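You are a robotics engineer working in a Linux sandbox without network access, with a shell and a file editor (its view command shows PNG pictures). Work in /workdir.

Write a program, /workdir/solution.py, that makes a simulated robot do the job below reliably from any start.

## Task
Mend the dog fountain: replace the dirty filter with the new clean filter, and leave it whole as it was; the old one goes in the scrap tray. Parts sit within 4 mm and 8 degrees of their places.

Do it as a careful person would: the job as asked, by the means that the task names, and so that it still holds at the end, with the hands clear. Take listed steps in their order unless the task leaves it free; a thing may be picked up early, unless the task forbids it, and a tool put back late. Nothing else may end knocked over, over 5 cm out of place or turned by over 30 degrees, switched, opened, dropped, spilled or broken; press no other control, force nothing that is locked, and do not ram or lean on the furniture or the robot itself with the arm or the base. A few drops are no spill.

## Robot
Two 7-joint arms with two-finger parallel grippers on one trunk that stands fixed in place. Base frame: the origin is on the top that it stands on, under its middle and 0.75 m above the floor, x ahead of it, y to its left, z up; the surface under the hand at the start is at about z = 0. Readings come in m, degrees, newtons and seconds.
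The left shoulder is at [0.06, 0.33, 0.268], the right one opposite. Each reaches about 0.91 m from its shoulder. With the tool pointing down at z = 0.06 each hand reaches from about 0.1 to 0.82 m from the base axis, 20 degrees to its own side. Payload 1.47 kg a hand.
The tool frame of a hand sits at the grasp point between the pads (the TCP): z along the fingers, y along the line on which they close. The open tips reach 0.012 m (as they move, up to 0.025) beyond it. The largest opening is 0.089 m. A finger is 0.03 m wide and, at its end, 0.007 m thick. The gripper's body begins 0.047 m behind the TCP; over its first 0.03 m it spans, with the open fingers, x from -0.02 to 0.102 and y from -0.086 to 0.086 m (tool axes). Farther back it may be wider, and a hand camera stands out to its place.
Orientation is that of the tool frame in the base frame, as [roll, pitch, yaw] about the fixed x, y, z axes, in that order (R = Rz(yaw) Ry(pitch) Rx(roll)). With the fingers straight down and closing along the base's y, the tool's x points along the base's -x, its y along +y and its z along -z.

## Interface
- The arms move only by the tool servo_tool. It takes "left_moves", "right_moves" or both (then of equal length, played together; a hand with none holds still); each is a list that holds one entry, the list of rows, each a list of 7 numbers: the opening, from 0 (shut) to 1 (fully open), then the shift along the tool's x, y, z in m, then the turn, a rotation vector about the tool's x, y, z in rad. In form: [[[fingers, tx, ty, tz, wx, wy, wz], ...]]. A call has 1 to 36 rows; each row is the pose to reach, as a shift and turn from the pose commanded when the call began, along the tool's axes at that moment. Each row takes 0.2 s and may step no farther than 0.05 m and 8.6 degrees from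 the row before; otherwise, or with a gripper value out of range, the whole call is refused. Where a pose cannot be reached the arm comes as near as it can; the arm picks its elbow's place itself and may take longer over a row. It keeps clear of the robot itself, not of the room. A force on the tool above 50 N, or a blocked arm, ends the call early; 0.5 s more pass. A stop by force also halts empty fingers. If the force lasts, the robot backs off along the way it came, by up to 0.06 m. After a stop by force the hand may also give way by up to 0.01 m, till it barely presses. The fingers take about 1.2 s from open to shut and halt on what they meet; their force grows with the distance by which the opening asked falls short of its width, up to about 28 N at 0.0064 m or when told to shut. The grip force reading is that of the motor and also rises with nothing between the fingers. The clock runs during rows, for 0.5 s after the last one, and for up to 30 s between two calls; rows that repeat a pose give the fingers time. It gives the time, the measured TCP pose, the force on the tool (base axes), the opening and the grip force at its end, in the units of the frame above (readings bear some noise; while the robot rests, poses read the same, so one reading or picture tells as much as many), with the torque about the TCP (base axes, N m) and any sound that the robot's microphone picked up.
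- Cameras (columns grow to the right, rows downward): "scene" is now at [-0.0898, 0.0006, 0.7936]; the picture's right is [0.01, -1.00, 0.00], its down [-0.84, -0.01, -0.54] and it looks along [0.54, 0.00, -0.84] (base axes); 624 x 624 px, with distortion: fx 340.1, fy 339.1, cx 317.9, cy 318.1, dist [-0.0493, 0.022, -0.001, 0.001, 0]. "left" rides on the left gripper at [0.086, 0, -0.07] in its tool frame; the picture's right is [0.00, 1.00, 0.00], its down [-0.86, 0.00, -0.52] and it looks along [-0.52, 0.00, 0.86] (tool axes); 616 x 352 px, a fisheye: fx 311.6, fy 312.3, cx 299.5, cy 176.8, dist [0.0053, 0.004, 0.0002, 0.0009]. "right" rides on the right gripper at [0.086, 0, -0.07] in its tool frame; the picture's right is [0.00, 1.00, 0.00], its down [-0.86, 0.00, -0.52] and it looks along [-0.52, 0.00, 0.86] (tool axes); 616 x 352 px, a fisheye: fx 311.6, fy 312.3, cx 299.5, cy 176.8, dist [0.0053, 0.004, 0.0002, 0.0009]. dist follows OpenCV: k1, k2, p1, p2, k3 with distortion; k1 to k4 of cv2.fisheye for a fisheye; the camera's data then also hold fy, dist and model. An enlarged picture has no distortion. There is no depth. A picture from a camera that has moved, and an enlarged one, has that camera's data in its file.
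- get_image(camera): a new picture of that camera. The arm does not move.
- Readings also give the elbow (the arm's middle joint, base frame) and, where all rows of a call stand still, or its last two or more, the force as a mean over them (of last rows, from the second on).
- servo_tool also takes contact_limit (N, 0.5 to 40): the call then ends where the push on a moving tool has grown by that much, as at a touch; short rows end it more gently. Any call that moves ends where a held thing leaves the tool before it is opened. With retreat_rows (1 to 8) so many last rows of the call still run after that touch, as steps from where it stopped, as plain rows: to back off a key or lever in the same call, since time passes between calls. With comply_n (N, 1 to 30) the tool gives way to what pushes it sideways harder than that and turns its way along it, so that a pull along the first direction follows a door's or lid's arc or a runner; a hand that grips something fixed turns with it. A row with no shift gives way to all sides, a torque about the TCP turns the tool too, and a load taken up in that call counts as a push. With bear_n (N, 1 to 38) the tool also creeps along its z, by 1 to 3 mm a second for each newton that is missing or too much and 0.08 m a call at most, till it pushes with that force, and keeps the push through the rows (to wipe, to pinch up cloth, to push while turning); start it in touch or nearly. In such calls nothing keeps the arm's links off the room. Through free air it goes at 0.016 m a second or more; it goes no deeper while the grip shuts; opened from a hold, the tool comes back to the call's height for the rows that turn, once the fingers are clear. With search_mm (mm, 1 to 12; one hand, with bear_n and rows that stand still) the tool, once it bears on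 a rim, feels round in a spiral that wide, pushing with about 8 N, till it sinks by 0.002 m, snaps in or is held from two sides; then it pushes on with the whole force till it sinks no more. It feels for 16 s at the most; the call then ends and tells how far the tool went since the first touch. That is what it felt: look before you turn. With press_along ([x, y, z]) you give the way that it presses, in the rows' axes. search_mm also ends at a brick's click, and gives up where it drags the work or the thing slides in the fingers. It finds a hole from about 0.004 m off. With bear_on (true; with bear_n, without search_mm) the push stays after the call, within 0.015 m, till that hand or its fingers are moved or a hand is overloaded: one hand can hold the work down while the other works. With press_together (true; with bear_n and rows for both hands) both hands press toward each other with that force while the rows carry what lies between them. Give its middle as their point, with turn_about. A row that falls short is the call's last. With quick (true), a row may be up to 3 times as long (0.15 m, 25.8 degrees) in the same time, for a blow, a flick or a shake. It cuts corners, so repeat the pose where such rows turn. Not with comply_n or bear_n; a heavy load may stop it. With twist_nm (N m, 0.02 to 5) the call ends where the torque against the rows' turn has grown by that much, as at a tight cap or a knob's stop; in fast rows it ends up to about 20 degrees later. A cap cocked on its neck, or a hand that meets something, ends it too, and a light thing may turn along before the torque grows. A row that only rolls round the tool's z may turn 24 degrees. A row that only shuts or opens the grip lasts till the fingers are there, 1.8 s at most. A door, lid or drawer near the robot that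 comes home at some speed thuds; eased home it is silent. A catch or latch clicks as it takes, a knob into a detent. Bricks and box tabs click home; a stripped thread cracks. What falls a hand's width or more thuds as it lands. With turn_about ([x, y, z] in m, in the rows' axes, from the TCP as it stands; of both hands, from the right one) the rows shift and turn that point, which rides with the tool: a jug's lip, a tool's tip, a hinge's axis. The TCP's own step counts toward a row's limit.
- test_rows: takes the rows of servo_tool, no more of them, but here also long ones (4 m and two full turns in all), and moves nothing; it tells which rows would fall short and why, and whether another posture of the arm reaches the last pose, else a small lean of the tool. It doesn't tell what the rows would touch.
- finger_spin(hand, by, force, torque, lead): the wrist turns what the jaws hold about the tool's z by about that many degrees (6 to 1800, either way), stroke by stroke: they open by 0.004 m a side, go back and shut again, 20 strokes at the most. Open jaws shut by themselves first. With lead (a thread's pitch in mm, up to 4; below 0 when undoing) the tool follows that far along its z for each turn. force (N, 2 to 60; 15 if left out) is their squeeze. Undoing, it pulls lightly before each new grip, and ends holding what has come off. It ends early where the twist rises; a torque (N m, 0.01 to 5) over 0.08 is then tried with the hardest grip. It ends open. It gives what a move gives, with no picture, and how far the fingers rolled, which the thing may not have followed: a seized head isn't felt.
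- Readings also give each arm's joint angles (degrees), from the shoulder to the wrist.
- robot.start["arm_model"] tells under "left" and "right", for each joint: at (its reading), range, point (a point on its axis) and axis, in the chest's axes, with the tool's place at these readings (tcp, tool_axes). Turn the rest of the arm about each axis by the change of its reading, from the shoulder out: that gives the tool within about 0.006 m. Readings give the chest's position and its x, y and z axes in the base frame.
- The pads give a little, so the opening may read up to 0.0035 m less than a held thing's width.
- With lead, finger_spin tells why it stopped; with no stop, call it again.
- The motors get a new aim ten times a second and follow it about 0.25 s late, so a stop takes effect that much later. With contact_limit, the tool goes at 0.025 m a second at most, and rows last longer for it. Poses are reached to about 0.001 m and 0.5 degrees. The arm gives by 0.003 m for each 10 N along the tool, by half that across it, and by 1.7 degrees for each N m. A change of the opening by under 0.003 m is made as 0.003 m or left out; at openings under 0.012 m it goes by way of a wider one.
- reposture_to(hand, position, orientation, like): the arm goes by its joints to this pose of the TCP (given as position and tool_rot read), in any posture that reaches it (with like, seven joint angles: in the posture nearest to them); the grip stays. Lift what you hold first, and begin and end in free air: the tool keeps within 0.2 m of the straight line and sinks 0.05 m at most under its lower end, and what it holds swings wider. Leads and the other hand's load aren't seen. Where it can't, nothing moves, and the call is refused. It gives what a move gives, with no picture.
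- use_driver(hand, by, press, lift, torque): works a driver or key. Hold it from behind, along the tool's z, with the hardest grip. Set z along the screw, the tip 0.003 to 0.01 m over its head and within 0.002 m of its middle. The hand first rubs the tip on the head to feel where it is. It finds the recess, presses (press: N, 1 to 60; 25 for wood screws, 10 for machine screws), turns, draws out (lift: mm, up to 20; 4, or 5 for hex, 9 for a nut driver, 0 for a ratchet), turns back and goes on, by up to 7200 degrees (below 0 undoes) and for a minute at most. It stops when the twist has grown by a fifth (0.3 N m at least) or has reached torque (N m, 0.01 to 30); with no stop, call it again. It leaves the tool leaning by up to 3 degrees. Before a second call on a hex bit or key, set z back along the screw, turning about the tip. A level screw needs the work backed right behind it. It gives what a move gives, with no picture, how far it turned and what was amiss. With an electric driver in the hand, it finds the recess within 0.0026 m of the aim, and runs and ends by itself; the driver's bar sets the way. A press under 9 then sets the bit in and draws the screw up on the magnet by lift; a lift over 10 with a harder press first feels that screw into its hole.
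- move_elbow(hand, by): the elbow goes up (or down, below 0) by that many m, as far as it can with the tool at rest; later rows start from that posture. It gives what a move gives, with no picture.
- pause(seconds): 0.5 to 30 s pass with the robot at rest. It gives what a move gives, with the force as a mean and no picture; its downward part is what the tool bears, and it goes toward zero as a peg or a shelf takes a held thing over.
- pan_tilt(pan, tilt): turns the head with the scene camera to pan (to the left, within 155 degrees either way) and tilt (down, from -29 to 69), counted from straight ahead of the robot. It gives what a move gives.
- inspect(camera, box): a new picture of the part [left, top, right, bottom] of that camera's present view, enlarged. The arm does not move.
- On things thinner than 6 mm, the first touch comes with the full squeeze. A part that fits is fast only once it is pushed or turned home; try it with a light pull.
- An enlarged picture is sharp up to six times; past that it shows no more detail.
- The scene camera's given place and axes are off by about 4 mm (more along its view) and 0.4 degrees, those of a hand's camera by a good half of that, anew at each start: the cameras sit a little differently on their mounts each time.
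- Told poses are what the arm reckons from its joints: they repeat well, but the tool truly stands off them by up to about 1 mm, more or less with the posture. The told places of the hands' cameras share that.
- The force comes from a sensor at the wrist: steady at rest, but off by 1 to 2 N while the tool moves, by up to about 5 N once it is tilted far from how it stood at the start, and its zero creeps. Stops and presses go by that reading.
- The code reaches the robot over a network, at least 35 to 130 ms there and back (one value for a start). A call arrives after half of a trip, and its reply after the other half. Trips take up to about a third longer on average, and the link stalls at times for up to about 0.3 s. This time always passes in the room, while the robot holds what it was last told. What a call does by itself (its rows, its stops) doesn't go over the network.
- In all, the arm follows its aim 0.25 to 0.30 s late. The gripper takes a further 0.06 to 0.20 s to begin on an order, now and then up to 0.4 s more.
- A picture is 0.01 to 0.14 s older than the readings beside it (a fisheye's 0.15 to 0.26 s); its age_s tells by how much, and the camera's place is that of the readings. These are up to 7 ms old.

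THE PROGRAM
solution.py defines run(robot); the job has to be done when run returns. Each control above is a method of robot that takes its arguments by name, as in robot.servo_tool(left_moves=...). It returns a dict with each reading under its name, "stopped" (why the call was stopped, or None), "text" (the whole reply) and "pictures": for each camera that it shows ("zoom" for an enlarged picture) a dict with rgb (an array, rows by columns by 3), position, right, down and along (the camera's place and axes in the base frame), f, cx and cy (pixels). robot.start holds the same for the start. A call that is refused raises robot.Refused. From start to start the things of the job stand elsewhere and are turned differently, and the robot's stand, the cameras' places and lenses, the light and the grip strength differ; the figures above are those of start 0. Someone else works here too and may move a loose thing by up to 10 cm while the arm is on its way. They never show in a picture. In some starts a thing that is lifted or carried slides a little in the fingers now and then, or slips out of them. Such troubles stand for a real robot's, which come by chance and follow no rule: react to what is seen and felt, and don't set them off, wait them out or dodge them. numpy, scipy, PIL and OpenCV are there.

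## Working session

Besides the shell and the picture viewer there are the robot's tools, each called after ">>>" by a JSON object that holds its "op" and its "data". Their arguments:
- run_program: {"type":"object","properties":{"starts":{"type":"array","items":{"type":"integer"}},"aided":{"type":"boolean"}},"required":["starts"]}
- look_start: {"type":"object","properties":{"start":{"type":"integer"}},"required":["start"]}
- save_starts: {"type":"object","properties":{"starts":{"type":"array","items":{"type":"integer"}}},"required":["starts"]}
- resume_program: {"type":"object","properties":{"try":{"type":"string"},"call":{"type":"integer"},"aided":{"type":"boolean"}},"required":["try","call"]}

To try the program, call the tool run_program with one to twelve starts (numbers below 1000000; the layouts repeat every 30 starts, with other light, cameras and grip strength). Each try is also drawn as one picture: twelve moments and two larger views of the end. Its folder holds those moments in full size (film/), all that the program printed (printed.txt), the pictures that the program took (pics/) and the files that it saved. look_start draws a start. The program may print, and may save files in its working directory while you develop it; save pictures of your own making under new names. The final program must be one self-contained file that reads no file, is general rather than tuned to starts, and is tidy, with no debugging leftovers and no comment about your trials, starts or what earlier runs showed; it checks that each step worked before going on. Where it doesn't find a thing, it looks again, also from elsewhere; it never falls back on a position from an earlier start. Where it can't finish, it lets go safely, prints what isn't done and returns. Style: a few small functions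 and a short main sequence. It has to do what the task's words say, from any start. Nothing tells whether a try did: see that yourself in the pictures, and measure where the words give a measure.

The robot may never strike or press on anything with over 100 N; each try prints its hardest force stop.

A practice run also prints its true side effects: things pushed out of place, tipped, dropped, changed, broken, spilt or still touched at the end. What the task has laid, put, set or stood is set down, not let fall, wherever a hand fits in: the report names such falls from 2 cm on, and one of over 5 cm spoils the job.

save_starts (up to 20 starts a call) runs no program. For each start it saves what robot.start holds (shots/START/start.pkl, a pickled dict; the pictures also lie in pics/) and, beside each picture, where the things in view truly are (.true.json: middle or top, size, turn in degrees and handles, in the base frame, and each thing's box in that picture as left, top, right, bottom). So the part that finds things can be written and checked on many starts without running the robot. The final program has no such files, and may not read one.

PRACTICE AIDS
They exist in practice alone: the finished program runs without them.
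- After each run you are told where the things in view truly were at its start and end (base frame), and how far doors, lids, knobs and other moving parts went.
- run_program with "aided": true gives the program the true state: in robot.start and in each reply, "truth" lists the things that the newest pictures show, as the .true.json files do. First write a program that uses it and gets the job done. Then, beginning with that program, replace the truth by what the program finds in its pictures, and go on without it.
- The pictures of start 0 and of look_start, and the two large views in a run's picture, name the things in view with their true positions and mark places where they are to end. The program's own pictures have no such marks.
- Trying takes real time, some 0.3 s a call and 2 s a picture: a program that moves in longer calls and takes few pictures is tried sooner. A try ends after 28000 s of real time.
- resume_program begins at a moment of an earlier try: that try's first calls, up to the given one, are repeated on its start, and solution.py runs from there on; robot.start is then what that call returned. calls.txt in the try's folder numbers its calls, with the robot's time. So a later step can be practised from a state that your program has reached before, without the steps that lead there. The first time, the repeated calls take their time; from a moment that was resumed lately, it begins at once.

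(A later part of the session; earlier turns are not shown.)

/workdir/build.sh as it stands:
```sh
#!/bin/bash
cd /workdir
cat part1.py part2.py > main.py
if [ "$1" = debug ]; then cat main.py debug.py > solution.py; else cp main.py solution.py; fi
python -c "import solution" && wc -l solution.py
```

```bash
cd /workdir && cat part2.py
```

```text
# ------------------------------------------------------------------------------------------------- moving

def attitude(lean=0.0, yaw=0.0):
    """Fingers down and closing along y, the hand's camera on the robot's side and raised by lean; then turned by yaw."""
    return turned('yz', [180 + lean, yaw])


def hand_points(place, turn, opening):
    """Points all through a hand: its fingers, body, camera and plug as boxes (x from, x to, y, z from, z to; mm)."""
    boxes = [(-16, 16, opening / 2 + 10, -25, 25), (-25, 32, 70, -150, -25), (32, 112, 16, -110, -55),
             (-57, -25, 22, -130, -80)]
    points = np.hstack([np.mgrid[x0:x1:7j, -y:y:11j, z0:z1:7j].reshape(3, -1) for x0, x1, y, z0, z1 in boxes])
    return place + turn.apply(points.T * MM)


# A way to pick up a fallen part: how much is in the way, the tilt that it will be left with, the tool's place and
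# rotation, the part's width, and the lean at which it is set down.
Pinch = namedtuple('Pinch', 'clashes tilt place turn width lean')


class Arm:
    """One arm, with its camera and the part that it holds."""

    def __init__(self, robot, side):
        self.robot, self.side, self.outward = robot, side, 1 if side == 'left' else -1
        self.opening, self.zero = SPAN, np.zeros(3)
        self.camera = Pose(np.zeros(3), Rot.identity())  # how the camera is off, in the tool frame
        self.part = self.hold = None                     # the held part, and its pose in the tool frame
        self.read(robot.start)

    def read(self, reply):
        self.place, angles, self.force, self.width = (
            np.array(reply[f'{self.side}_{name}']) for name in ('position', 'tool_rot', 'wrist_force', 'width'))
        self.turn = turned('xyz', angles)

    def look(self):
        picture = self.robot.get_image(camera=self.side)['pictures'][self.side]
        return View(picture, self.turn.apply(self.camera.foot), self.turn * self.camera.turn * self.turn.inv())

    def call(self, control, **arguments):
        """Work a control that moves the arm, and check that the held part is still there."""
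        try:
            reply = control(**arguments)
        except self.robot.Refused as refusal:
            raise Trouble(f'the {self.side} arm refused a move: {refusal}')
        self.read(reply)
        if self.part and ('left the tool' in reply['text'] or abs(self.width / MM - self.part.width) > 5):
            raise Trouble(f'the {self.part.name} is not in the fingers')

    def play(self, shift, spin=np.zeros(3), gently=False):
        """Shift and spin the tool, in base axes; a gentle move ends at a touch."""
        whole = self.turn.inv().apply([shift, spin]).ravel()
        steps = max(np.linalg.norm(shift) / (0.004 if gently else 0.025), np.degrees(np.linalg.norm(spin)) / 7)
        count = min(int(steps) + 1, 35)
        rows = [[self.opening / SPAN, *(whole * row / count).tolist()] for row in range(1, count + 1)]
        options = {'contact_limit': 5} if gently else {}
        self.call(self.robot.servo_tool, **{self.side + '_moves': [rows + rows[-1:] * (count > 1)]}, **options)

    def go(self, place, turn=None, gently=False):
        """Move through what should be free air, and make up for any miss."""
        turn = self.turn if turn is None else turn
        for careful in (gently, True):
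            shift, spin = place - self.place, (turn * self.turn.inv()).as_rotvec()
            if np.linalg.norm(shift) > 0.5 * MM or np.linalg.norm(spin) > np.radians(0.4):
                self.play(shift, spin, careful)
        if np.linalg.norm(place - self.place) > 4 * MM:
            raise Trouble(f'the {self.side} hand cannot get to {np.round(place, 2)}')

    def travel(self, place, turn, height=TRAVEL):
        """Rise clear of everything and cross over to above a place."""
        if self.place[2] < TRAVEL - 5 * MM:
            self.go(self.place * LEVEL + UP * TRAVEL)
        self.go(place * LEVEL + UP * height, turn)

    def look_down(self, place):
        """A view from above a place, or from as near to that as the empty hand gets."""
        self.opening = SPAN
        with suppress(Trouble):
            self.travel(place, attitude(25), 0.27)
        return self.look()

    def reposture(self, place, turn):
        """Like travel, for wide turns: by the joints, into the first posture but for the wrist's roll."""
        roll = (self.outward * yaw_of(turn) - 140) % 360 - 195
        self.go(self.place * LEVEL + UP * 0.28)
        self.play(np.zeros(3), (attitude(0, yaw_of(self.turn) + 180) * self.turn.inv()).as_rotvec())
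        self.call(self.robot.reposture_to, hand=self.side, position=(place * LEVEL + UP * 0.28).tolist(),
                  orientation=turn.as_euler('xyz', degrees=True).tolist(),
                  like=[*self.robot.start[f'{self.side}_joint angles'][:6], float(roll)])

    def fingers(self, opening):
        self.opening = opening
        self.play(np.zeros(3))

    def tare(self):
        self.zero = self.force

    def slide(self, height, force):
        """Move the tool up or down to a height by feel, giving way to side loads; False if it meets the force."""
        start, way = self.place, np.sign(height - self.place[2])
        for step in range(int(abs(height - self.place[2]) / MM + force) + 10):
            left, load = way * (height - self.place[2]), self.force - self.zero
            if left <= 0 or -way * load[2] >= force:
                break
            if step % 6 == 3 and left > 12 * MM and np.linalg.norm(load) < 3:
                self.play(way * UP * (left - 8 * MM), gently=True)
            else:
                self.play((load * GIVE + 0.4 * (start - self.place)) * LEVEL + way * UP * MM)
        return left <= 0

    def holds(self, part, pose):
        back = self.turn.inv()
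        self.part, self.hold = part, Pose(back.apply(pose.foot - self.place), back * pose.turn)

    def held(self):
        """The pose of the held part."""
        return Pose(self.place + self.turn.apply(self.hold.foot), self.turn * self.hold.turn)

    def check_hold(self):
        """See how the part now sits in the fingers, which hide too much of the tube for that; gives the view."""
        view = self.look()
        if self.part is not TUBE:
            pose = in_fingers(view, self.part, self.held())
            if pose.match > self.part.seen:
                self.holds(self.part, pose)
        return view

    def aim(self, foot, turn):
        """The tool's place and rotation that give the held part this pose."""
        tool_turn = turn * self.hold.turn.inv()
        return foot - tool_turn.apply(self.hold.foot), tool_turn

    def slide_foot(self, height, force):
        return self.slide(self.place[2] + height - self.held().foot[2], force)

    def let_go(self):
        """Give way until the hand bears next to nothing, open the fingers and rise clear."""
        self.part = None
        for _ in range(8):
            if np.linalg.norm(self.force - self.zero) > 2.5:
                self.play((self.force - self.zero) * GIVE)
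        self.fingers(min(self.width + 20 * MM, SPAN))
        self.go(self.place + UP * 50 * MM)


# ------------------------------------------------------------------------------------------------ the job

class Bench:
    """The two arms, and what is known of the things on the board."""

    def __init__(self, robot):
        self.robot, self.left, self.right = robot, Arm(robot, 'left'), Arm(robot, 'right')
        self.axis = np.array([0.36, 0.0, 0.0])  # of the fountain; until that is found, straight ahead
        self.where = {}                         # the last known pose of each thing
        self.home = {}                          # the yaw that each part had in the fountain

    def other(self, arm):
        return self.right if arm is self.left else self.left

    def rest(self, arm):
        """Take a hand out of the way, to its own side of the fountain."""
        arm.opening = SPAN
        arm.travel(self.axis + [0.04, 0.3 * arm.outward, 0.0], attitude(25), 0.27)

    # Finding things.

    def survey(self):
        """Find the fountain, the clean filter and the tray, and calibrate the hand cameras."""
        views = [View(picture) for picture in self.robot.start['pictures'].values()]
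        for part, height, aside in ((HEAD, HEAD.seat * MM, 0.0), (CLEAN, BOARD, 0.3), (TRAY, BOARD, -0.3)):
            guess = Pose(self.axis + [0.0, aside, height], Rot.identity(), 0.45)
            self.where[part] = best([guess] + [locate(view, part, guess.foot, 0.25, 'xyZ') for view in views])
        self.rest(self.right)
        self.axis = self.find(self.left, HEAD).foot * LEVEL
        for arm, part in ((self.left, CLEAN), (self.right, TRAY)):
            self.calibrate(arm)
            self.find(arm, part)
            self.rest(arm)
        for part in (TUBE, DISH, STRAINER, DIRTY):
            self.where[part] = Pose(self.axis + UP * part.seat * MM, Rot.identity())

    def calibrate(self, arm):
        """Correct a hand's camera so that the dish is level, at its height, and in one place from two sides."""
        rows, wanted = [], []
        for yaw in (75 * arm.outward, 0):
            arm.travel(self.axis, attitude(25, yaw), 0.25)
            view = arm.look()
            dish = best(locate(view, DISH, self.axis + UP * (DISH.seat + off) * MM, 0.12) for off in range(-10, 11, 5))
            dish = fitted(view, DISH, dish, 'xyzXYZ')
            if dish.match < DISH.seen:
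                raise Trouble('the drinking dish is not to be seen')
            tilt = Rot.from_rotvec(np.cross(dish.turn.apply(UP), UP))
            rows.append(np.c_[arm.turn.as_matrix(), -np.eye(3)[:, :2]])
            wanted.append(UP * DISH.seat * MM - view.eye - tilt.apply(dish.foot - view.eye))
        found = np.linalg.lstsq(np.vstack(rows), np.hstack(wanted), rcond=None)[0]
        arm.camera = Pose(found[:3], arm.turn.inv() * tilt * arm.turn)
        self.axis = np.r_[found[3:], 0.0]

    def floor(self, place):
        """The point under a place on the dish, the board or the table."""
        on_dish = apart(place, self.axis) < DISH.radius * MM and place[2] > DISH_FLOOR - 10 * MM
        on_board = np.all(abs(place - self.axis - [0.03, 0, 0])[:2] < [0.2, 0.46])
        return place * LEVEL + UP * (DISH_FLOOR if on_dish else BOARD * on_board)

    def in_fountain(self, part):
        return apart(self.where[part].foot, self.axis) < 5 * MM

    def sight_fountain(self, view, bases=(DISH, BOWL)):
        """Note where a view shows the fountain to be, with the parts that are in it."""
        for base in bases:
            pose = locate(view, base, self.axis + UP * base.seat * MM, 0.12)
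            if pose.match > base.seen and abs(pose.foot[2] - base.seat * MM) < 3 * MM:
                for part in filter(self.in_fountain, self.where):
                    last = self.where[part]
                    self.where[part] = last._replace(foot=pose.foot * LEVEL + last.foot * UP)
                self.axis = pose.foot * LEVEL
                return

    def sight(self, view, part, span, places=()):
        """Look for a part within span of some places or its last known one; notes and gives its pose if it shows."""
        last = self.where[part]
        if part is TUBE and self.in_fountain(TUBE) and last.foot[2] > DISH_FLOOR:  # the dish under it shows better
            self.sight_fountain(view, [DISH])
            return self.where[TUBE]
        pose = best(locate(view, part, place, span) for place in places or [last.foot])
        tilted = fitted(view, part, pose, 'xyzXYZ')
        if part is not TUBE and tilt_of(tilted.turn) > 3 and tilted.match > pose.match + 0.1:
            pose = tilted
        if pose.match < part.seen:
            return None
        self.where[part] = untwisted(part, pose, Pose(last.foot, turned('z', yaw_of(last.turn))))
        return self.where[part]

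    def find(self, arm, part):
        """Look for a part from above its last known place, and then all over the hand's side, at any height."""
        last = self.where[part].foot
        middles = [last] + [self.axis + [0.04, aside * arm.outward, 0.0] for aside in (0.18, 0.0, 0.36)]
        heights = np.arange(BOARD, part.seat * MM + 0.06, 0.008)
        looks = [(last, last[2] + np.array([0, -5, 5]) * MM, 0.12)]
        looks += [(middle, heights, 0.2) for middle in middles if part is not TUBE]
        for middle, heights, span in looks:
            if self.sight(arm.look_down(middle), part, span, [middle * LEVEL + UP * height for height in heights]):
                return self.where[part]
        if part.waist:
            return self.find_fallen(arm, part, middles)
        raise Trouble(f'the {part.name} is not to be seen')

    def find_fallen(self, arm, part, middles):
        """Look for the head or the tube however it lies: on the stem, on the dish, and on the board round some places."""
        areas = [(self.axis + UP * (TUBE.seat + 3) * MM, 0.005)] * (part is TUBE) + [(self.axis + UP * DISH_FLOOR, 0.075)]
        areas += [(self.floor(middle * LEVEL), 0.25) for middle in middles]
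        found = Pose(None, None, 0.5)
        while areas and found.match < 0.72:
            floor, span = areas.pop(0)
            pose = locate_fallen([arm.look_down(floor + [0.0, aside, 0.0]) for aside in (-0.05, 0.05)], part, floor, span)
            if span <= 0.02:
                found = best([found, pose])
            elif pose.match > 0.35:
                areas.insert(0, (self.floor(pose.foot), 0.02))
        if found.foot is None:
            raise Trouble(f'the {part.name} is not to be seen')
        self.where[part] = found
        return found

    def free_spot(self, arm, part, nearest):
        """The place on the hand's side that has the most room for a part, no nearer to the shoulder than given."""
        far = (210 - max(part.radius, 50)) * MM
        spots = self.axis + np.mgrid[-far:far:0.005, 0.16:0.4:0.005, 0:1].reshape(3, -1).T * [1, arm.outward, 0]
        spots += [0.03, 0.0, BOARD]
        taken = [(pose.foot, thing.radius) for thing, pose in self.where.items() if thing is not part]
        room = np.min([apart(spots, foot) - (radius + part.radius) * MM
                       for foot, radius in taken + [(self.axis, DISH.radius)]], axis=0)
        reach = apart(spots, np.array([0.06, 0.33 * arm.outward, 0.0]))
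        unfit = (reach < nearest) | (apart(spots, self.axis) < 0.2)
        return spots[np.argmax(np.minimum(room, 0.06) - 0.05 * apart(spots, self.axis) - unfit)]

    # Handling parts.

    def grip(self, part):
        """The tool's place and rotation for gripping a part, such that in the fountain the fingers close along y."""
        pose = self.where[part]
        turn = pose.turn * turned('z', -self.home.get(part, yaw_of(pose.turn))) * attitude(part.lean)
        aside = 4 * MM if part.lean else 0.0
        return pose.foot + pose.turn.apply(UP) * part.grip * MM + turn.apply([aside, 0, -FINGER]), turn

    @contextmanager
    def held_down(self, arm):
        """Keep the fountain from rising for a while, with shut fingers just over the side of the dish."""
        beside, above = (self.axis + [0.0, aside * arm.outward, 0.14] for aside in (0.2, 0.088))
        arm.opening = 0.0
        arm.travel(beside, turned('x', -45 * arm.outward) * attitude())
        try:
            for place in (beside, above, above - UP * 10 * MM):
                arm.go(place, gently=True)
            yield
        finally:
            arm.go(arm.place + UP * 10 * MM)
            arm.go(beside, gently=True)
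            self.rest(arm)

    def grasp(self, arm, part):
        """Grip a part, watching it all the way down."""
        arm.opening = (part.width + 20) * MM
        place, turn = self.grip(part)
        arm.travel(place, turn, max(TRAVEL, place[2] + 70 * MM))
        for height, leeway in ((70, 15), (30, 5), (0, 4)):
            before, (place, turn) = self.where[part], self.grip(part)
            arm.go(place + UP * height * MM, turn, gently=True)
            pose = self.sight(arm.look(), part, 0.03)
            if not pose or np.linalg.norm(pose.foot - before.foot) > leeway * MM:
                raise Trouble(f'the {part.name} has moved')
        arm.go(*self.grip(part), gently=True)
        self.home.setdefault(part, yaw_of(pose.turn))
        arm.tare()
        arm.fingers(0.0)
        arm.holds(part, pose)

    def lift(self, arm):
        """Draw the held part off the stem, or up from the board."""
        part = arm.part
        clear = STEM_TOP + 8 * MM + TUBE_LENGTH * (part is HEAD)
        if not arm.slide_foot(min(clear, arm.held().foot[2] + 0.11), 14):
            raise Trouble(f'the {part.name} does not come off')

    def take(self, arm, part):
        """Find a part and lift it; for a fit so tight that it might lift the fountain, the other hand helps."""
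        arm.travel(self.axis, attitude(25))
        self.sight_fountain(arm.look())
        self.find(arm, part)
        if part.waist:
            self.retrieve(arm, part)
        self.grasp(arm, part)
        if part.top and not arm.slide(arm.place[2] + 12 * MM, 16):
            arm.let_go()
            with self.held_down(self.other(arm)):
                self.grasp(arm, part)
                arm.slide(arm.place[2] + 12 * MM, 36)
        self.lift(arm)

    def set_down(self, arm, spot):
        """Set the held part down on a level place; the head may have the tube under it."""
        part, turn = arm.part, turned('z', yaw_of(arm.held().turn))
        levels = [spot[2] + TUBE_LENGTH] * (part is HEAD) + [spot[2]]
        arm.travel(*arm.aim(spot, turn))
        arm.check_hold()
        arm.go(*arm.aim(spot * LEVEL + UP * (levels[0] + 40 * MM), turn), gently=True)
        arm.check_hold()
        arm.go(*arm.aim(spot * LEVEL + UP * (levels[0] + 12 * MM), turn), gently=True)
        arm.tare()
        level = next((level for level in levels if not arm.slide_foot(level - 6 * MM, 4)), None)
        if level is None or arm.held().foot[2] > level + 8 * MM:
            raise Trouble(f'the {part.name} finds no level place')
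        self.where[part] = Pose(spot * LEVEL + UP * level, turn)
        arm.let_go()
        if tilt_of((self.sight(arm.look(), part, 0.05) or self.find(arm, part)).turn) > 5:
            raise Trouble(f'the {part.name} does not lie level')

    def park(self, arm):
        """Set the held part aside on the board."""
        spot = self.free_spot(arm, arm.part, 0.21 if arm.part.lean else 0.275)
        mark = replace(arm.part)
        self.where[mark] = Pose(spot, Rot.identity())  # stays if the spot turns out to be taken
        self.set_down(arm, spot)
        del self.where[mark]

    def scrap(self, arm):
        """Lay the held filter in the middle of the tray."""
        beside = self.where[TRAY].foot - [0.0, 0.16 * arm.outward, 0.0]
        arm.travel(beside, arm.turn, 0.27)
        tray = self.sight(arm.look(), TRAY, 0.12) or self.where[TRAY]
        self.set_down(arm, tray.foot * LEVEL + UP * (BOARD + TRAY_FLOOR))
        if apart(self.where[DIRTY].foot, self.find(arm, TRAY).foot) > 25 * MM:
            raise Trouble('the dirty filter does not lie in the tray')

    def thread(self, arm):
        """Thread the held part on the stem, feeling round if it does not enter; a loose part ends just over its seat."""
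        part, turn = arm.part, turned('z', self.home[arm.part])
        mouth = STEM_TOP + TUBE_LENGTH * (part is HEAD)
        entry, end, push = (12, part.seat - 4, 24) if part.top else (6, part.seat + 3, 3)
        arm.travel(*arm.aim(self.axis, turn))
        arm.check_hold()
        arm.go(*arm.aim(self.axis + UP * (mouth + 10 * MM), turn), gently=True)
        offsets = [(0, 0)] + [(r * x, r * y) for r, count in ((1.5, 6), (2.8, 12)) for x, y in round_about(count)]
        for x, y in offsets:
            self.sight_fountain(arm.check_hold(), [DISH] if part.top else [])
            arm.go(*arm.aim(self.axis + [x * MM, y * MM, mouth + 3 * MM], turn), gently=True)
            arm.tare()
            if arm.slide_foot(mouth - 4 * MM, 7) and arm.slide_foot((part.seat + 7.5) * MM, entry):
                arm.slide_foot(end * MM, push)
                self.where[part] = Pose(self.axis + UP * part.seat * MM, turn)
                return
            self.lift(arm)
        raise Trouble(f'the {part.name} does not go on the stem')

    def press(self, arm, part):
        """Press a push fit home with shut fingertips."""
        home = (part.seat + part.top) * MM + FINGER
        arm.fingers(0.0)
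        arm.go(self.axis + UP * (home + 10 * MM), attitude(), gently=True)
        arm.tare()
        arm.slide(home - 5 * MM, 38)
        miss = arm.place[2] - home
        arm.let_go()
        arm.fingers(SPAN)
        if abs(miss) > 3 * MM:
            raise Trouble(f'the {part.name} does not go home')

    def fit(self, arm):
        """Put the held part in its place in the fountain."""
        part = arm.part
        self.thread(arm)
        arm.let_go()
        if part.top:
            self.press(arm, part)
        view = arm.look()
        self.sight_fountain(view)
        pose = self.sight(view, part, 0.03) or self.find(arm, part)
        if not self.in_fountain(part) or abs(pose.foot[2] / MM - part.seat) > 2.5 or tilt_of(pose.turn) > 4:
            raise Trouble(f'the {part.name} does not sit in its place')

    # Mishaps.

    def clashes(self, part, place, turn, width):
        """How many points of a hand that is open for a part would be in other things, or low beyond the board."""
        points = hand_points(place, turn, width + 16)
        things = [(pose.foot, thing.radius + 4, max(pose.foot[2] + thing.face * MM, 0.036))
                  for thing, pose in self.where.items() if thing is not part] + [(self.axis, 18, STEM_TOP)]
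        inside = [(apart(points, foot) < radius * MM) & (points[:, 2] < top) for foot, radius, top in things]
        return np.sum(inside + [(points[:, 0] > self.axis[0] + 0.25) & (points[:, 2] < 0.1)])

    def pinches(self, part):
        """The ways to pick up a part as it lies; those with room come first, and of them those that right it best."""
        pose = self.where[part]
        top, tilt = pose.turn.apply(UP), tilt_of(pose.turn)
        heading, step = (np.degrees(np.arctan2(-top[1], -top[0])), 180) if 20 < tilt < 160 else (90, 30)
        ways = [(heading + yaw, part.width) for yaw in range(0, 360, step)]
        ways += [(heading + yaw, TUBE.top) for yaw in (90, 270) if part is TUBE and tilt > 20]
        pinches = []
        for lean, (yaw, width) in product((0, -10, 25, -35, 45), ways):
            turn = attitude(lean, yaw)
            place = pose.foot + top * part.waist * MM - turn.apply([-lean / 5 * MM, 0, FINGER - 9 * MM])
            place[2] += max(self.floor(pose.foot)[2] + 2 * MM - hand_points(place, turn, width)[:, 2].min(), 0)
            left, _, end = min((tilt_of(attitude(end) * turn.inv() * pose.turn) // 4, abs(end - lean), end)
                               for end in range(-35, 66))
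            pinches.append(Pinch(self.clashes(part, place, turn, width), left, place, turn, width, end))
        return sorted(pinches, key=lambda pinch: pinch[:2])

    def shift(self, arm, part, pinch):
        """Pinch a part, swing it toward upright, and lower it by feel where there is room."""
        before = pinch.place - pinch.turn.apply(UP) * 50 * MM
        spot = self.free_spot(arm, part, 0.38) + UP * 30 * MM
        turns = [attitude(pinch.lean, yaw * arm.outward) for yaw in (90, 135, 180, 0)]
        arm.reposture(before, pinch.turn)
        arm.fingers((pinch.width + 16) * MM)
        arm.go(before + UP * 60 * MM)
        arm.go(before, gently=True)
        arm.go(pinch.place, gently=True)
        arm.fingers(0.0)
        try:
            arm.go(before, gently=True)
            arm.reposture(spot, min(turns, key=lambda turn: self.clashes(part, spot, turn, pinch.width)))
            arm.go(spot + UP * 100 * MM)
            arm.go(spot + UP * 40 * MM, gently=True)
        finally:
            self.where[part] = Pose(self.floor(arm.place), Rot.identity())
            arm.tare()
            while arm.place[2] > BOARD and arm.slide(arm.place[2] - 10 * MM, 4):
                pass

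    def retrieve(self, arm, part):
        """If the head or the tube has toppled, or the usual grip has no room at it, stand it upright in the open."""
        cramped = not self.in_fountain(part) and (
            self.where[part].foot[2] > 0.1 or self.clashes(part, *self.grip(part), part.width) > 0)
        failures = 0
        for _ in range(9):
            if not cramped and tilt_of(self.where[part].turn) < 20:
                return
            try:
                self.shift(arm, part, self.pinches(part)[failures])
                cramped, failures = False, 0
            except Trouble:
                failures += 1
            arm.let_go()
            arm.reposture(self.axis + [0.04, 0.2 * arm.outward, 0.0], attitude(25))
            self.find(arm, part)
        raise Trouble(f'the {part.name} cannot be stood up')

    def free_hand(self, arm):
        """After a mishap, lay aside what the hand holds, or at least lower it until it is borne, and let go."""
        if arm.part:
            foot, turn, _ = arm.held()
            threaded = apart(foot, self.axis) < 5 * MM and foot[2] < STEM_TOP
            self.where[arm.part] = Pose(self.axis + UP * arm.part.seat * MM if threaded else self.floor(foot), turn)
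            with suppress(Trouble):
                self.lift(arm)
                self.park(arm)
        with suppress(Trouble):
            if arm.part:
                arm.slide_foot(-4 * MM, 4)
        with suppress(Trouble):
            arm.let_go()
            self.rest(arm)

    def move(self, arm, part, put):
        """Take a part and put it in its next place, starting over after a mishap."""
        for _ in range(4):
            try:
                self.rest(self.other(arm))
                self.take(arm, part)
                return put(arm)
            except Trouble as trouble:
                last = trouble
                self.free_hand(arm)
        raise last


def run(robot):
    bench = Bench(robot)
    left, right = bench.left, bench.right
    undone = ['taking the fountain apart', 'scrapping the dirty filter', 'fitting the clean filter',
              'putting the fountain together']
    try:
        bench.survey()
        bench.move(left, HEAD, bench.park)
        tube_stayed = bench.where[HEAD].foot[2] < BOARD + TUBE_LENGTH / 2
        stack = [(left, TUBE)] * int(tube_stayed) + [(right, DISH), (right, STRAINER)]
        for arm, part in stack:
            bench.move(arm, part, bench.park)
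        del undone[0]
        bench.move(right, DIRTY, bench.scrap)
        del undone[0]
        bench.home[CLEAN] = bench.home[DIRTY]
        bench.where[CLEAN] = Pose(bench.where[CLEAN].foot, turned('z', bench.home[DIRTY]))
        bench.move(left, CLEAN, bench.fit)
        del undone[0]
        for arm, part in stack[::-1] + [(left, HEAD)]:
            bench.move(arm, part, bench.fit)
    except Trouble as trouble:
        print(f'Stopped because {trouble}. Not done: {", ".join(undone)}.')
    for arm in (left, right):
        with suppress(Trouble):
            bench.rest(arm)
```

```bash
cd /workdir && cp part1.py part1_v3.py && cp part2.py part2_v3.py && ./build.sh debug && cat debug.py && cat summ2.py && cat summ.py
```

```text
904 solution.py


# ---- development only
import pickle, time, traceback
np.set_printoptions(linewidth=200, suppress=True, precision=1)
_LOG, _ST = [], dict(truth={}, t=0, n=0, pic=None)
def _p(*a): print(f"[{_ST['n']} {_ST['t']:.0f}s]", *a)
def _err(part, pose):
    t = _ST['truth'].get('dog fountain' if part is BOWL else part.name)
    if not t or not pose: return ''
    c = pose.foot + pose.turn.apply(UP) * t['size'][2] / 2
    return f"err {(c - t['centre']) * 1000} tt {t['tilt']}"
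def _fmt(pose): return 'None' if not pose else f"{pose.foot * 1000} yaw {yaw_of(pose.turn):.0f} tilt {tilt_of(pose.turn):.1f} m {pose.match:.2f}"
class _Spy:
    def __init__(s, robot): s.r, s.start, s.Refused = robot, robot.start, robot.Refused
    def __getattr__(s, name):
        def call(**kw):
            r = getattr(s.r, name)(**kw); _ST['n'] += 1; _ST['t'] = r.get('time', _ST['t'])
            if name == 'get_image':
                _ST['truth'] = {t['name']: t for t in r.get('truth', [])}
                _LOG.append(dict(tag=f"{_ST['n']}", side=kw['camera'], pic=r['pictures'][kw['camera']], truth=_ST['truth']))
            else:
                h = kw.get('hand') or ('left' if 'left_moves' in kw else 'right')
                notes = [x[:150] for x in r['text'].split('\n') if 'heard' in x or 'reach' in x or 'left the' in x]
                if r['stopped']: notes.append(r['stopped'][:110])
                _TR.write(f"{_ST['n']} {_ST['t']:.1f} {h[0]} {np.array(r[h + '_position']) * 1000} {r[h + '_tool_rot']} F {r[h + '_wrist_force']} w {r[h + '_width']} {'G' if kw.get('contact_limit') else ''} {notes or ''}\n")
                if notes: _p('  !', h[0], np.array(r[h + '_position']) * 1000, notes)
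            return r
        return call
def _wrap(cls, name, before=None, after=None):
    f = getattr(cls, name)
    def g(*a, **k):
        if before: before(*a, **k)
        r = f(*a, **k)
        if after: after(r, *a, **k)
        return r
    setattr(cls, name, g)
_in_fingers, _locate = in_fingers, locate
def in_fingers(view, part, pose):
    r = _in_fingers(view, part, pose)
    _p('  hold', part.name, f"#{len(_LOG) - 1}", 'moved', (r.foot - pose.foot) * 1000, f"{np.degrees((r.turn * pose.turn.inv()).magnitude()):.1f}deg", f"m {r.match:.2f}", _err(part, r)); return r
def locate(view, part, near, span, free='xyzZ'):
    r = _locate(view, part, near, span, free); _ST.setdefault('loc', []).append((part, r)); return r
def _sight(r, s, view, part, span, places=()):
    b = max((p for q, p in _ST['loc']), key=lambda p: p.match, default=None); _ST['loc'] = []
    _p('  sight', part.name, f"#{len(_LOG) - 1}", _fmt(r) if r else 'NONE ' + _fmt(b), _err(part, r))
def _stem(r, s, view, bases=1):
    if bases: _p('  axis', f"#{len(_LOG) - 1}", s.axis[:2] * 1000, [(q.name[:4], f'{p.match:.2f}', f'{p.foot[2] * 1000:.1f}') for q, p in _ST['loc']], _ST['truth'].get('dog fountain', {}).get('centre'))
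def _clear(*a, **k): _ST['loc'] = []
_wrap(Bench, 'sight', _clear, _sight); _wrap(Bench, 'sight_fountain', _clear, _stem)
_wrap(Bench, 'move', lambda s, arm, part, put: _p('MOVE', arm.side, part.name, put.__name__))
_wrap(Bench, 'calibrate', None, lambda r, s, arm: _p('camera', arm.side, arm.camera.foot * 1000, arm.camera.turn.as_rotvec(degrees=True) * 10, 'axis', s.axis * 1000))
_wrap(Bench, 'free_spot', None, lambda r, s, arm, part, n: _p('  spot', r * 1000))
_wrap(Arm, 'slide', None, lambda r, s, h, f: _p('  slide', s.side[0], round(h * 1000, 1), f, r, s.place * 1000, 'load', s.force - s.zero, 'foot', s.part and round(s.held().foot[2] * 1000, 1)))
Trouble.__init__ = lambda s, m: (_p('TROUBLE', m), Exception.__init__(s, m))[1]
_run = run
def run(robot):
    global _TR
    import sys
    _TR = open('trace.txt', 'w'); out, sys.stdout = sys.stdout, open('debug.txt', 'w')
    try: _run(_Spy(robot))
    except Exception: traceback.print_exc(file=sys.stdout)
    finally:
        sys.stdout.close(); sys.stdout = out; _TR.close(); pickle.dump(_LOG, open('log.pkl', 'wb'))
        lines = open('debug.txt').read().split('\n')
        print('\n'.join([l[:160] for l in lines if not l.startswith('[')][-12:]), f"end {_ST['n']} calls {_ST['t']:.0f}s")
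_wrap(Bench, 'find_fallen', None, lambda r, s, arm, part, m: _p('  fallen', part.name, f"#{len(_LOG) - 1}", _fmt(r), _err(part, r)))
_wrap(Bench, 'shift', lambda s, arm, part, p: _p('  SHIFT', part.name, p.place * 1000, 'yaw', round(yaw_of(p.turn) + 180), 'lean', round(tilt_of(p.turn * attitude().inv())), '>', p.lean, 'w', p.width, 'left', p.tilt * 4, 'clash', p.clashes))
import sys,glob,re
for d in sorted(glob.glob(f'runs/{sys.argv[1]}*')):
    print('=====',d); last=None; prev=''; mv=''
    L=open(d+'/debug.txt').read().split('\n')
    for k,l in enumerate(L):
        b=re.sub(r'^\[\d+ \d+s\] ','',l)
        if 'MOVE' in l: mv=l; continue
        show=any(w in l for w in ('TROUBLE','INJECTED','SHIFT','fallen','force')) or not l.startswith('[')
        if prev=='T' and 'sight' in l and 'NONE' not in l: show=True; prev=''
        if 'TROUBLE' in l: prev='T'
        if show and b!=last and l:
            if mv: print(mv); mv=''
            print('  ',re.sub(' +',' ',l)[:150]); last=b
import sys, re, glob
for d in sorted(glob.glob(f'runs/{sys.argv[1]}_start*')):
    txt = open(d + '/debug.txt').read()
    lines = txt.split('\n')
    moves = re.findall(r'MOVE \w+ (?:\w+ )(\w+) (\w+)', txt)
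    tr = open(d + '/trace.txt').read().split('\n')
    pulls = [min(float(re.search(r'F \[.*?, .*?, (.*?)\]', l)[1]) for l in tr[i - 4:i]) for i, l in enumerate(tr) if 'heard: pop' in l]
    snaps = [max(float(re.search(r'F \[.*?, .*?, (.*?)\]', l)[1]) for l in tr[i - 2:i + 1]) for i, l in enumerate(tr) if 'heard: snap' in l]
    miss = []
    for seg in re.split(r'MOVE ', txt)[1:]:
        head = seg.split('\n')[0].split()
        if head[-1] == 'fit':
            n = len(re.findall(r' (?:7|12|6) False', seg))
            if n: miss.append((head[2], n))
    low = {}
    for k, n, m in re.findall(r'(sight|hold) \w+ (\w+) #.*? m ([\d.]+)', txt):
        low[k[0] + n[:4]] = min(low.get(k[0] + n[:4], 1), float(m))
    print(d[5:], 'tube' if ('tube', 'park') in moves else 'join', 'pull', pulls, 'snap', snaps, 'miss', miss, 'low', {k: v for k, v in low.items() if v < 0.52},
          'sounds', sorted(set(re.findall(r'heard: (\w+)', txt)) - {'pop', 'snap'}), 'stops', re.findall(r'limit at (\d+)', txt))
```

>>> {"op": "run_program", "data": {"starts": [42,43,44,45,46,47,49,50,51,52,53,54]}}

```text
start 42: the program ran to its end; ended at 756 s after 678 calls; force stops 0; side effects: none; picture: runs/040_start42/film.png
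truly, at the start (base frame, m): clean filter middle [0.349, 0.361, 0.019], turned 155.0 degrees; drinking dish middle [0.336, 0.1, 0.114], turned -90.0 degrees; spout tube middle [0.336, 0.1, 0.144], turned -90.0 degrees; spout head middle [0.336, 0.1, 0.166], turned -90.0 degrees; fountain scrap top [0.436, -0.26, 0.01], turned -90.0 degrees; dog fountain middle [0.336, 0.1, 0.077], turned -90.0 degrees; grey work board middle [0.366, 0.1, 0.003], turned -90.0 degrees; scrap tray middle [0.436, -0.26, 0.019], turned -90.0 degrees
truly, at the end (base frame, m): drinking dish middle [0.337, 0.101, 0.114], turned -74.0 degrees; spout tube middle [0.337, 0.102, 0.144], turned -90.0 degrees; spout head middle [0.337, 0.102, 0.166], turned -90.0 degrees; dirty filter middle [0.434, -0.259, 0.023], turned -89.0 degrees; fountain scrap top [0.436, -0.26, 0.01], turned -90.0 degrees; scrap tray middle [0.436, -0.26, 0.019], turned -90.0 degrees; dog fountain middle [0.337, 0.102, 0.077], turned -89.0 degrees; grey work board middle [0.366, 0.1, 0.003], turned -90.0 degrees; dog fountain leaflet middle [0.742, -0.245, 0.133], turned -92.0 degrees; folded purple t-shirt middle [0.715, 0.445, 0.031], turned 91.0 degrees; folded green t-shirt middle [0.705, 0.44, 0.01], turned 89.0 degrees
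 end 678 calls 756s

start 43: the program ran to its end; ended at 1055 s after 956 calls; force stops 0; side effects: none; picture: runs/040_start43/film.png
truly, at the start (base frame, m): clean filter middle [0.468, 0.267, 0.019], turned -152.0 degrees; drinking dish middle [0.336, 0.0, 0.114], turned -90.0 degrees; spout tube middle [0.336, 0.0, 0.144], turned -90.0 degrees; spout head middle [0.336, 0.0, 0.166], turned -90.0 degrees; fountain scrap top [0.436, -0.36, 0.01], turned -90.0 degrees; dog fountain middle [0.336, 0.0, 0.077], turned -90.0 degrees; grey work board middle [0.366, 0.0, 0.003], turned -90.0 degrees; scrap tray middle [0.436, -0.36, 0.019], turned -90.0 degrees
truly, at the end (base frame, m): drinking dish middle [0.337, 0.001, 0.114], turned -90.0 degrees; spout tube middle [0.336, 0.0, 0.144], turned -90.0 degrees; spout head middle [0.336, 0.0, 0.166], turned -90.0 degrees; dirty filter middle [0.435, -0.36, 0.023], turned -90.0 degrees; fountain scrap top [0.436, -0.36, 0.01], turned -90.0 degrees; scrap tray middle [0.436, -0.36, 0.019], turned -90.0 degrees; dog fountain middle [0.336, 0.0, 0.077], turned -90.0 degrees; grey work board middle [0.366, 0.0, 0.003], turned -90.0 degrees; dog fountain leaflet middle [0.734, -0.362, 0.133], turned -92.0 degrees; folded purple t-shirt middle [0.715, 0.345, 0.031], turned 91.0 degrees; folded green t-shirt middle [0.705, 0.341, 0.01], turned 89.0 degrees
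 end 956 calls 1055s

start 44: the program ran to its end; ended at 794 s after 665 calls; force stops 0; side effects: none; picture: runs/040_start44/film.png
truly, at the start (base frame, m): clean filter middle [0.472, 0.271, 0.019], turned 12.0 degrees; drinking dish middle [0.336, -0.05, 0.114], turned -90.0 degrees; spout tube middle [0.336, -0.05, 0.144], turned -90.0 degrees; spout head middle [0.336, -0.05, 0.166], turned -90.0 degrees; fountain scrap top [0.436, -0.41, 0.01], turned -90.0 degrees; scrap tray middle [0.436, -0.41, 0.019], turned -90.0 degrees; dog fountain middle [0.336, -0.05, 0.077], turned -90.0 degrees; grey work board middle [0.366, -0.05, 0.003], turned -90.0 degrees; dog fountain leaflet middle [0.707, -0.388, 0.133], turned -84.0 degrees
truly, at the end (base frame, m): drinking dish middle [0.336, -0.051, 0.114], turned -90.0 degrees; spout tube middle [0.336, -0.05, 0.144], turned -90.0 degrees; spout head middle [0.336, -0.05, 0.166], turned -91.0 degrees; dirty filter middle [0.437, -0.408, 0.023], turned -90.0 degrees; fountain scrap top [0.436, -0.41, 0.01], turned -90.0 degrees; scrap tray middle [0.436, -0.41, 0.019], turned -90.0 degrees; dog fountain leaflet middle [0.707, -0.388, 0.133], turned -84.0 degrees; dog fountain middle [0.336, -0.05, 0.077], turned -90.0 degrees; grey work board middle [0.366, -0.05, 0.003], turned -90.0 degrees; folded purple t-shirt middle [0.715, 0.295, 0.031], turned 91.0 degrees; folded green t-shirt middle [0.705, 0.29, 0.01], turned 89.0 degrees
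 end 665 calls 794s

start 45: the program ran to its end; ended at 720 s after 651 calls; force stops 0; side effects: none; picture: runs/040_start45/film.png
truly, at the start (base frame, m): clean filter middle [0.441, 0.307, 0.019], turned 50.0 degrees; drinking dish middle [0.336, 0.0, 0.114], turned -90.0 degrees; spout tube middle [0.336, 0.0, 0.144], turned -90.0 degrees; spout head middle [0.336, 0.0, 0.166], turned -90.0 degrees; fountain scrap top [0.436, -0.36, 0.01], turned -90.0 degrees; dog fountain middle [0.336, 0.0, 0.077], turned -90.0 degrees; grey work board middle [0.366, 0.0, 0.003], turned -90.0 degrees; scrap tray middle [0.436, -0.36, 0.019], turned -90.0 degrees
truly, at the end (base frame, m): drinking dish middle [0.336, 0.001, 0.114], turned -90.0 degrees; spout tube middle [0.336, 0.0, 0.144], turned -90.0 degrees; spout head middle [0.336, 0.0, 0.166], turned -90.0 degrees; dirty filter middle [0.435, -0.36, 0.023], turned -90.0 degrees; fountain scrap top [0.436, -0.36, 0.01], turned -90.0 degrees; scrap tray middle [0.436, -0.36, 0.019], turned -90.0 degrees; dog fountain middle [0.336, 0.0, 0.077], turned -90.0 degrees; dog fountain leaflet middle [0.706, -0.366, 0.133], turned -89.0 degrees; grey work board middle [0.366, 0.0, 0.003], turned -90.0 degrees; folded purple t-shirt middle [0.715, 0.345, 0.031], turned 91.0 degrees; folded green t-shirt middle [0.705, 0.34, 0.01], turned 89.0 degrees
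 end 651 calls 720s

start 46: the program ran to its end; ended at 757 s after 651 calls; force stops 0; side effects: none; picture: runs/040_start46/film.png
truly, at the start (base frame, m): clean filter middle [0.379, 0.398, 0.019], turned 95.0 degrees; drinking dish middle [0.336, 0.0, 0.114], turned -90.0 degrees; spout tube middle [0.336, 0.0, 0.144], turned -90.0 degrees; spout head middle [0.336, 0.0, 0.166], turned -90.0 degrees; fountain scrap top [0.436, -0.36, 0.01], turned -90.0 degrees; dog fountain middle [0.336, 0.0, 0.077], turned -90.0 degrees; grey work board middle [0.366, 0.0, 0.003], turned -90.0 degrees; scrap tray middle [0.436, -0.36, 0.019], turned -90.0 degrees
truly, at the end (base frame, m): drinking dish middle [0.337, -0.001, 0.114], turned -90.0 degrees; spout tube middle [0.336, 0.0, 0.144], turned -90.0 degrees; spout head middle [0.336, 0.0, 0.166], turned -90.0 degrees; dirty filter middle [0.435, -0.36, 0.023], turned -91.0 degrees; fountain scrap top [0.436, -0.36, 0.01], turned -90.0 degrees; scrap tray middle [0.436, -0.36, 0.019], turned -90.0 degrees; dog fountain middle [0.336, 0.0, 0.077], turned -90.0 degrees; dog fountain leaflet middle [0.722, -0.333, 0.133], turned -89.0 degrees; grey work board middle [0.366, 0.0, 0.003], turned -90.0 degrees; folded purple t-shirt middle [0.715, 0.345, 0.031], turned 91.0 degrees; folded green t-shirt middle [0.705, 0.34, 0.01], turned 89.0 degrees
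 end 651 calls 757s

start 47: the program ran to its end; ended at 1231 s after 1068 calls; force stops 0; side effects: none; picture: runs/040_start47/film.png
truly, at the start (base frame, m): clean filter middle [0.465, 0.341, 0.019], turned -17.0 degrees; drinking dish middle [0.336, 0.0, 0.114], turned -90.0 degrees; spout tube middle [0.336, 0.0, 0.144], turned -90.0 degrees; spout head middle [0.336, 0.0, 0.166], turned -90.0 degrees; fountain scrap top [0.436, -0.36, 0.01], turned -90.0 degrees; dog fountain middle [0.336, 0.0, 0.077], turned -90.0 degrees; grey work board middle [0.366, 0.0, 0.003], turned -90.0 degrees; scrap tray middle [0.436, -0.36, 0.019], turned -90.0 degrees
truly, at the end (base frame, m): drinking dish middle [0.336, -0.001, 0.114], turned -90.0 degrees; spout tube middle [0.336, 0.0, 0.144], turned -90.0 degrees; spout head middle [0.336, 0.0, 0.166], turned -90.0 degrees; dirty filter middle [0.435, -0.359, 0.023], turned -90.0 degrees; fountain scrap top [0.436, -0.36, 0.01], turned -90.0 degrees; scrap tray middle [0.436, -0.36, 0.019], turned -90.0 degrees; dog fountain middle [0.336, 0.0, 0.077], turned -90.0 degrees; grey work board middle [0.366, 0.0, 0.003], turned -90.0 degrees; dog fountain leaflet middle [0.748, -0.346, 0.133], turned -88.0 degrees; folded purple t-shirt middle [0.715, 0.345, 0.031], turned 91.0 degrees; folded green t-shirt middle [0.705, 0.34, 0.01], turned 89.0 degrees
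 end 1068 calls 1231s

start 49: the program ran to its end; ended at 755 s after 644 calls; force stops 0; side effects: none; picture: runs/040_start49/film.png
truly, at the start (base frame, m): clean filter middle [0.453, 0.32, 0.019], turned -109.0 degrees; drinking dish middle [0.336, 0.0, 0.114], turned -90.0 degrees; spout tube middle [0.336, 0.0, 0.144], turned -90.0 degrees; spout head middle [0.336, 0.0, 0.166], turned -90.0 degrees; fountain scrap top [0.436, -0.36, 0.01], turned -90.0 degrees; dog fountain middle [0.336, 0.0, 0.077], turned -90.0 degrees; grey work board middle [0.366, 0.0, 0.003], turned -90.0 degrees; scrap tray middle [0.436, -0.36, 0.019], turned -90.0 degrees
truly, at the end (base frame, m): drinking dish middle [0.335, 0.0, 0.114], turned -90.0 degrees; spout tube middle [0.336, 0.0, 0.144], turned -90.0 degrees; spout head middle [0.335, 0.0, 0.166], turned -90.0 degrees; dirty filter middle [0.435, -0.36, 0.023], turned -90.0 degrees; fountain scrap top [0.436, -0.36, 0.01], turned -90.0 degrees; scrap tray middle [0.436, -0.36, 0.019], turned -90.0 degrees; dog fountain middle [0.336, 0.0, 0.077], turned -90.0 degrees; dog fountain leaflet middle [0.717, -0.366, 0.133], turned -95.0 degrees; grey work board middle [0.366, 0.0, 0.003], turned -90.0 degrees; folded purple t-shirt middle [0.715, 0.345, 0.031], turned 91.0 degrees; folded green t-shirt middle [0.705, 0.34, 0.01], turned 89.0 degrees
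 end 644 calls 755s

start 50: the program ran to its end; ended at 854 s after 699 calls; force stops 0; side effects: none; picture: runs/040_start50/film.png
truly, at the start (base frame, m): clean filter middle [0.442, 0.293, 0.019], turned -73.0 degrees; drinking dish middle [0.336, 0.0, 0.114], turned -90.0 degrees; spout tube middle [0.336, 0.0, 0.144], turned -90.0 degrees; spout head middle [0.336, 0.0, 0.166], turned -90.0 degrees; fountain scrap top [0.436, -0.36, 0.01], turned -90.0 degrees; dog fountain middle [0.336, 0.0, 0.077], turned -90.0 degrees; grey work board middle [0.366, 0.0, 0.003], turned -90.0 degrees; scrap tray middle [0.436, -0.36, 0.019], turned -90.0 degrees
truly, at the end (base frame, m): drinking dish middle [0.335, 0.0, 0.114], turned -90.0 degrees; spout tube middle [0.336, 0.0, 0.144], turned -90.0 degrees; spout head middle [0.336, 0.0, 0.166], turned -90.0 degrees; dirty filter middle [0.435, -0.361, 0.023], turned -90.0 degrees; fountain scrap top [0.436, -0.36, 0.01], turned -90.0 degrees; scrap tray middle [0.436, -0.36, 0.019], turned -90.0 degrees; dog fountain leaflet middle [0.708, -0.352, 0.133], turned -95.0 degrees; dog fountain middle [0.336, 0.0, 0.077], turned -90.0 degrees; grey work board middle [0.366, 0.0, 0.003], turned -90.0 degrees; folded purple t-shirt middle [0.715, 0.345, 0.031], turned 91.0 degrees; folded green t-shirt middle [0.705, 0.34, 0.01], turned 89.0 degrees
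 end 699 calls 854s

start 51: the program ran to its end; ended at 756 s after 658 calls; force stops 0; side effects: none; picture: runs/040_start51/film.png
truly, at the start (base frame, m): clean filter middle [0.477, 0.353, 0.019], turned -125.0 degrees; drinking dish middle [0.336, 0.1, 0.114], turned -90.0 degrees; spout tube middle [0.336, 0.1, 0.144], turned -90.0 degrees; spout head middle [0.336, 0.1, 0.166], turned -90.0 degrees; fountain scrap top [0.436, -0.26, 0.01], turned -90.0 degrees; dog fountain middle [0.336, 0.1, 0.077], turned -90.0 degrees; scrap tray middle [0.436, -0.26, 0.019], turned -90.0 degrees; grey work board middle [0.366, 0.1, 0.003], turned -90.0 degrees; dog fountain leaflet middle [0.681, -0.265, 0.133], turned -90.0 degrees
truly, at the end (base frame, m): drinking dish middle [0.337, 0.1, 0.114], turned -90.0 degrees; spout tube middle [0.336, 0.1, 0.144], turned -90.0 degrees; spout head middle [0.336, 0.1, 0.166], turned -90.0 degrees; dirty filter middle [0.434, -0.259, 0.023], turned -90.0 degrees; fountain scrap top [0.436, -0.26, 0.01], turned -90.0 degrees; scrap tray middle [0.436, -0.26, 0.019], turned -90.0 degrees; dog fountain leaflet middle [0.681, -0.265, 0.133], turned -90.0 degrees; dog fountain middle [0.336, 0.1, 0.077], turned -90.0 degrees; grey work board middle [0.366, 0.1, 0.003], turned -90.0 degrees; folded purple t-shirt middle [0.715, 0.445, 0.031], turned 91.0 degrees; folded green t-shirt middle [0.705, 0.441, 0.01], turned 89.0 degrees
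 end 658 calls 756s

start 52: the program ran to its end; ended at 380 s after 295 calls; force stops 0; side effects: none; picture: runs/040_start52/film.png
truly, at the start (base frame, m): clean filter middle [0.405, 0.281, 0.019], turned 108.0 degrees; drinking dish middle [0.336, 0.0, 0.114], turned -90.0 degrees; spout tube middle [0.336, 0.0, 0.144], turned -90.0 degrees; spout head middle [0.336, 0.0, 0.166], turned -90.0 degrees; fountain scrap top [0.436, -0.36, 0.01], turned -90.0 degrees; dog fountain middle [0.336, 0.0, 0.077], turned -90.0 degrees; grey work board middle [0.366, 0.0, 0.003], turned -90.0 degrees
truly, at the end (base frame, m): clean filter middle [0.405, 0.281, 0.019], turned 108.0 degrees; hair strainer middle [0.336, 0.0, 0.092], turned -90.0 degrees; drinking dish middle [0.339, 0.006, 0.154], turned -88.0 degrees; spout tube middle [0.306, 0.2, 0.026], turned -90.0 degrees; spout head middle [0.478, 0.16, 0.018], turned -90.0 degrees; dirty filter middle [0.336, 0.0, 0.069], turned -90.0 degrees; fountain scrap top [0.436, -0.36, 0.01], turned -90.0 degrees; scrap tray middle [0.436, -0.36, 0.019], turned -90.0 degrees; dog fountain leaflet middle [0.699, -0.364, 0.133], turned -88.0 degrees; dog fountain middle [0.336, 0.0, 0.077], turned -90.0 degrees; grey work board middle [0.366, 0.0, 0.003], turned -90.0 degrees; folded purple t-shirt middle [0.715, 0.345, 0.031], turned 91.0 degrees; folded green t-shirt middle [0.705, 0.341, 0.01], turned 89.0 degrees
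Stopped because the drinking dish is not to be seen. Not done: taking the fountain apart, scrapping the dirty filter, fitting the clean filter, putting the foun
 end 295 calls 380s

start 53: the program ran to its end; ended at 803 s after 684 calls; force stops 0; side effects: none; picture: runs/040_start53/film.png
truly, at the start (base frame, m): clean filter middle [0.482, 0.274, 0.019], turned 69.0 degrees; drinking dish middle [0.336, 0.0, 0.114], turned -90.0 degrees; spout tube middle [0.336, 0.0, 0.144], turned -90.0 degrees; spout head middle [0.336, 0.0, 0.166], turned -90.0 degrees; fountain scrap top [0.436, -0.36, 0.01], turned -90.0 degrees; dog fountain middle [0.336, 0.0, 0.077], turned -90.0 degrees; grey work board middle [0.366, 0.0, 0.003], turned -90.0 degrees
truly, at the end (base frame, m): drinking dish middle [0.335, 0.0, 0.114], turned -90.0 degrees; spout tube middle [0.336, 0.0, 0.144], turned -90.0 degrees; spout head middle [0.336, 0.0, 0.166], turned -90.0 degrees; dirty filter middle [0.434, -0.359, 0.023], turned -90.0 degrees; fountain scrap top [0.436, -0.36, 0.01], turned -90.0 degrees; scrap tray middle [0.436, -0.36, 0.019], turned -90.0 degrees; dog fountain leaflet middle [0.7, -0.351, 0.133], turned -94.0 degrees; dog fountain middle [0.336, 0.0, 0.077], turned -90.0 degrees; grey work board middle [0.366, 0.0, 0.003], turned -90.0 degrees; folded purple t-shirt middle [0.715, 0.345, 0.031], turned 91.0 degrees; folded green t-shirt middle [0.705, 0.34, 0.01], turned 89.0 degrees
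 end 684 calls 803s

start 54: the program ran to its end; ended at 423 s after 331 calls; force stops 0; side effects: none; picture: runs/040_start54/film.png
truly, at the start (base frame, m): clean filter middle [0.495, 0.384, 0.019], turned 83.0 degrees; drinking dish middle [0.336, 0.0, 0.114], turned -90.0 degrees; spout tube middle [0.336, 0.0, 0.144], turned -90.0 degrees; spout head middle [0.336, 0.0, 0.166], turned -90.0 degrees; fountain scrap top [0.436, -0.36, 0.01], turned -90.0 degrees; dog fountain middle [0.336, 0.0, 0.077], turned -90.0 degrees; grey work board middle [0.366, 0.0, 0.003], turned -90.0 degrees; scrap tray middle [0.436, -0.36, 0.019], turned -90.0 degrees
truly, at the end (base frame, m): clean filter middle [0.495, 0.384, 0.019], turned 83.0 degrees; hair strainer middle [0.511, -0.16, 0.016], turned -90.0 degrees; drinking dish middle [0.303, -0.199, 0.016], turned -90.0 degrees; spout head middle [0.338, 0.2, 0.048], turned -90.0 degrees; dirty filter middle [0.435, -0.359, 0.023], turned -90.0 degrees; fountain scrap top [0.436, -0.36, 0.01], turned -90.0 degrees; scrap tray middle [0.436, -0.36, 0.019], turned -90.0 degrees; dog fountain middle [0.336, 0.0, 0.077], turned -90.0 degrees; dog fountain leaflet middle [0.728, -0.351, 0.133], turned -82.0 degrees; grey work board middle [0.366, 0.0, 0.003], turned -90.0 degrees; folded purple t-shirt middle [0.715, 0.345, 0.031], turned 91.0 degrees; folded green t-shirt middle [0.705, 0.34, 0.01], turned 89.0 degrees
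Stopped because the left hand cannot get to [0.5 0.4 0.2]. Not done: fitting the clean filter, putting the fountain together.
 end 331 calls 423s
```

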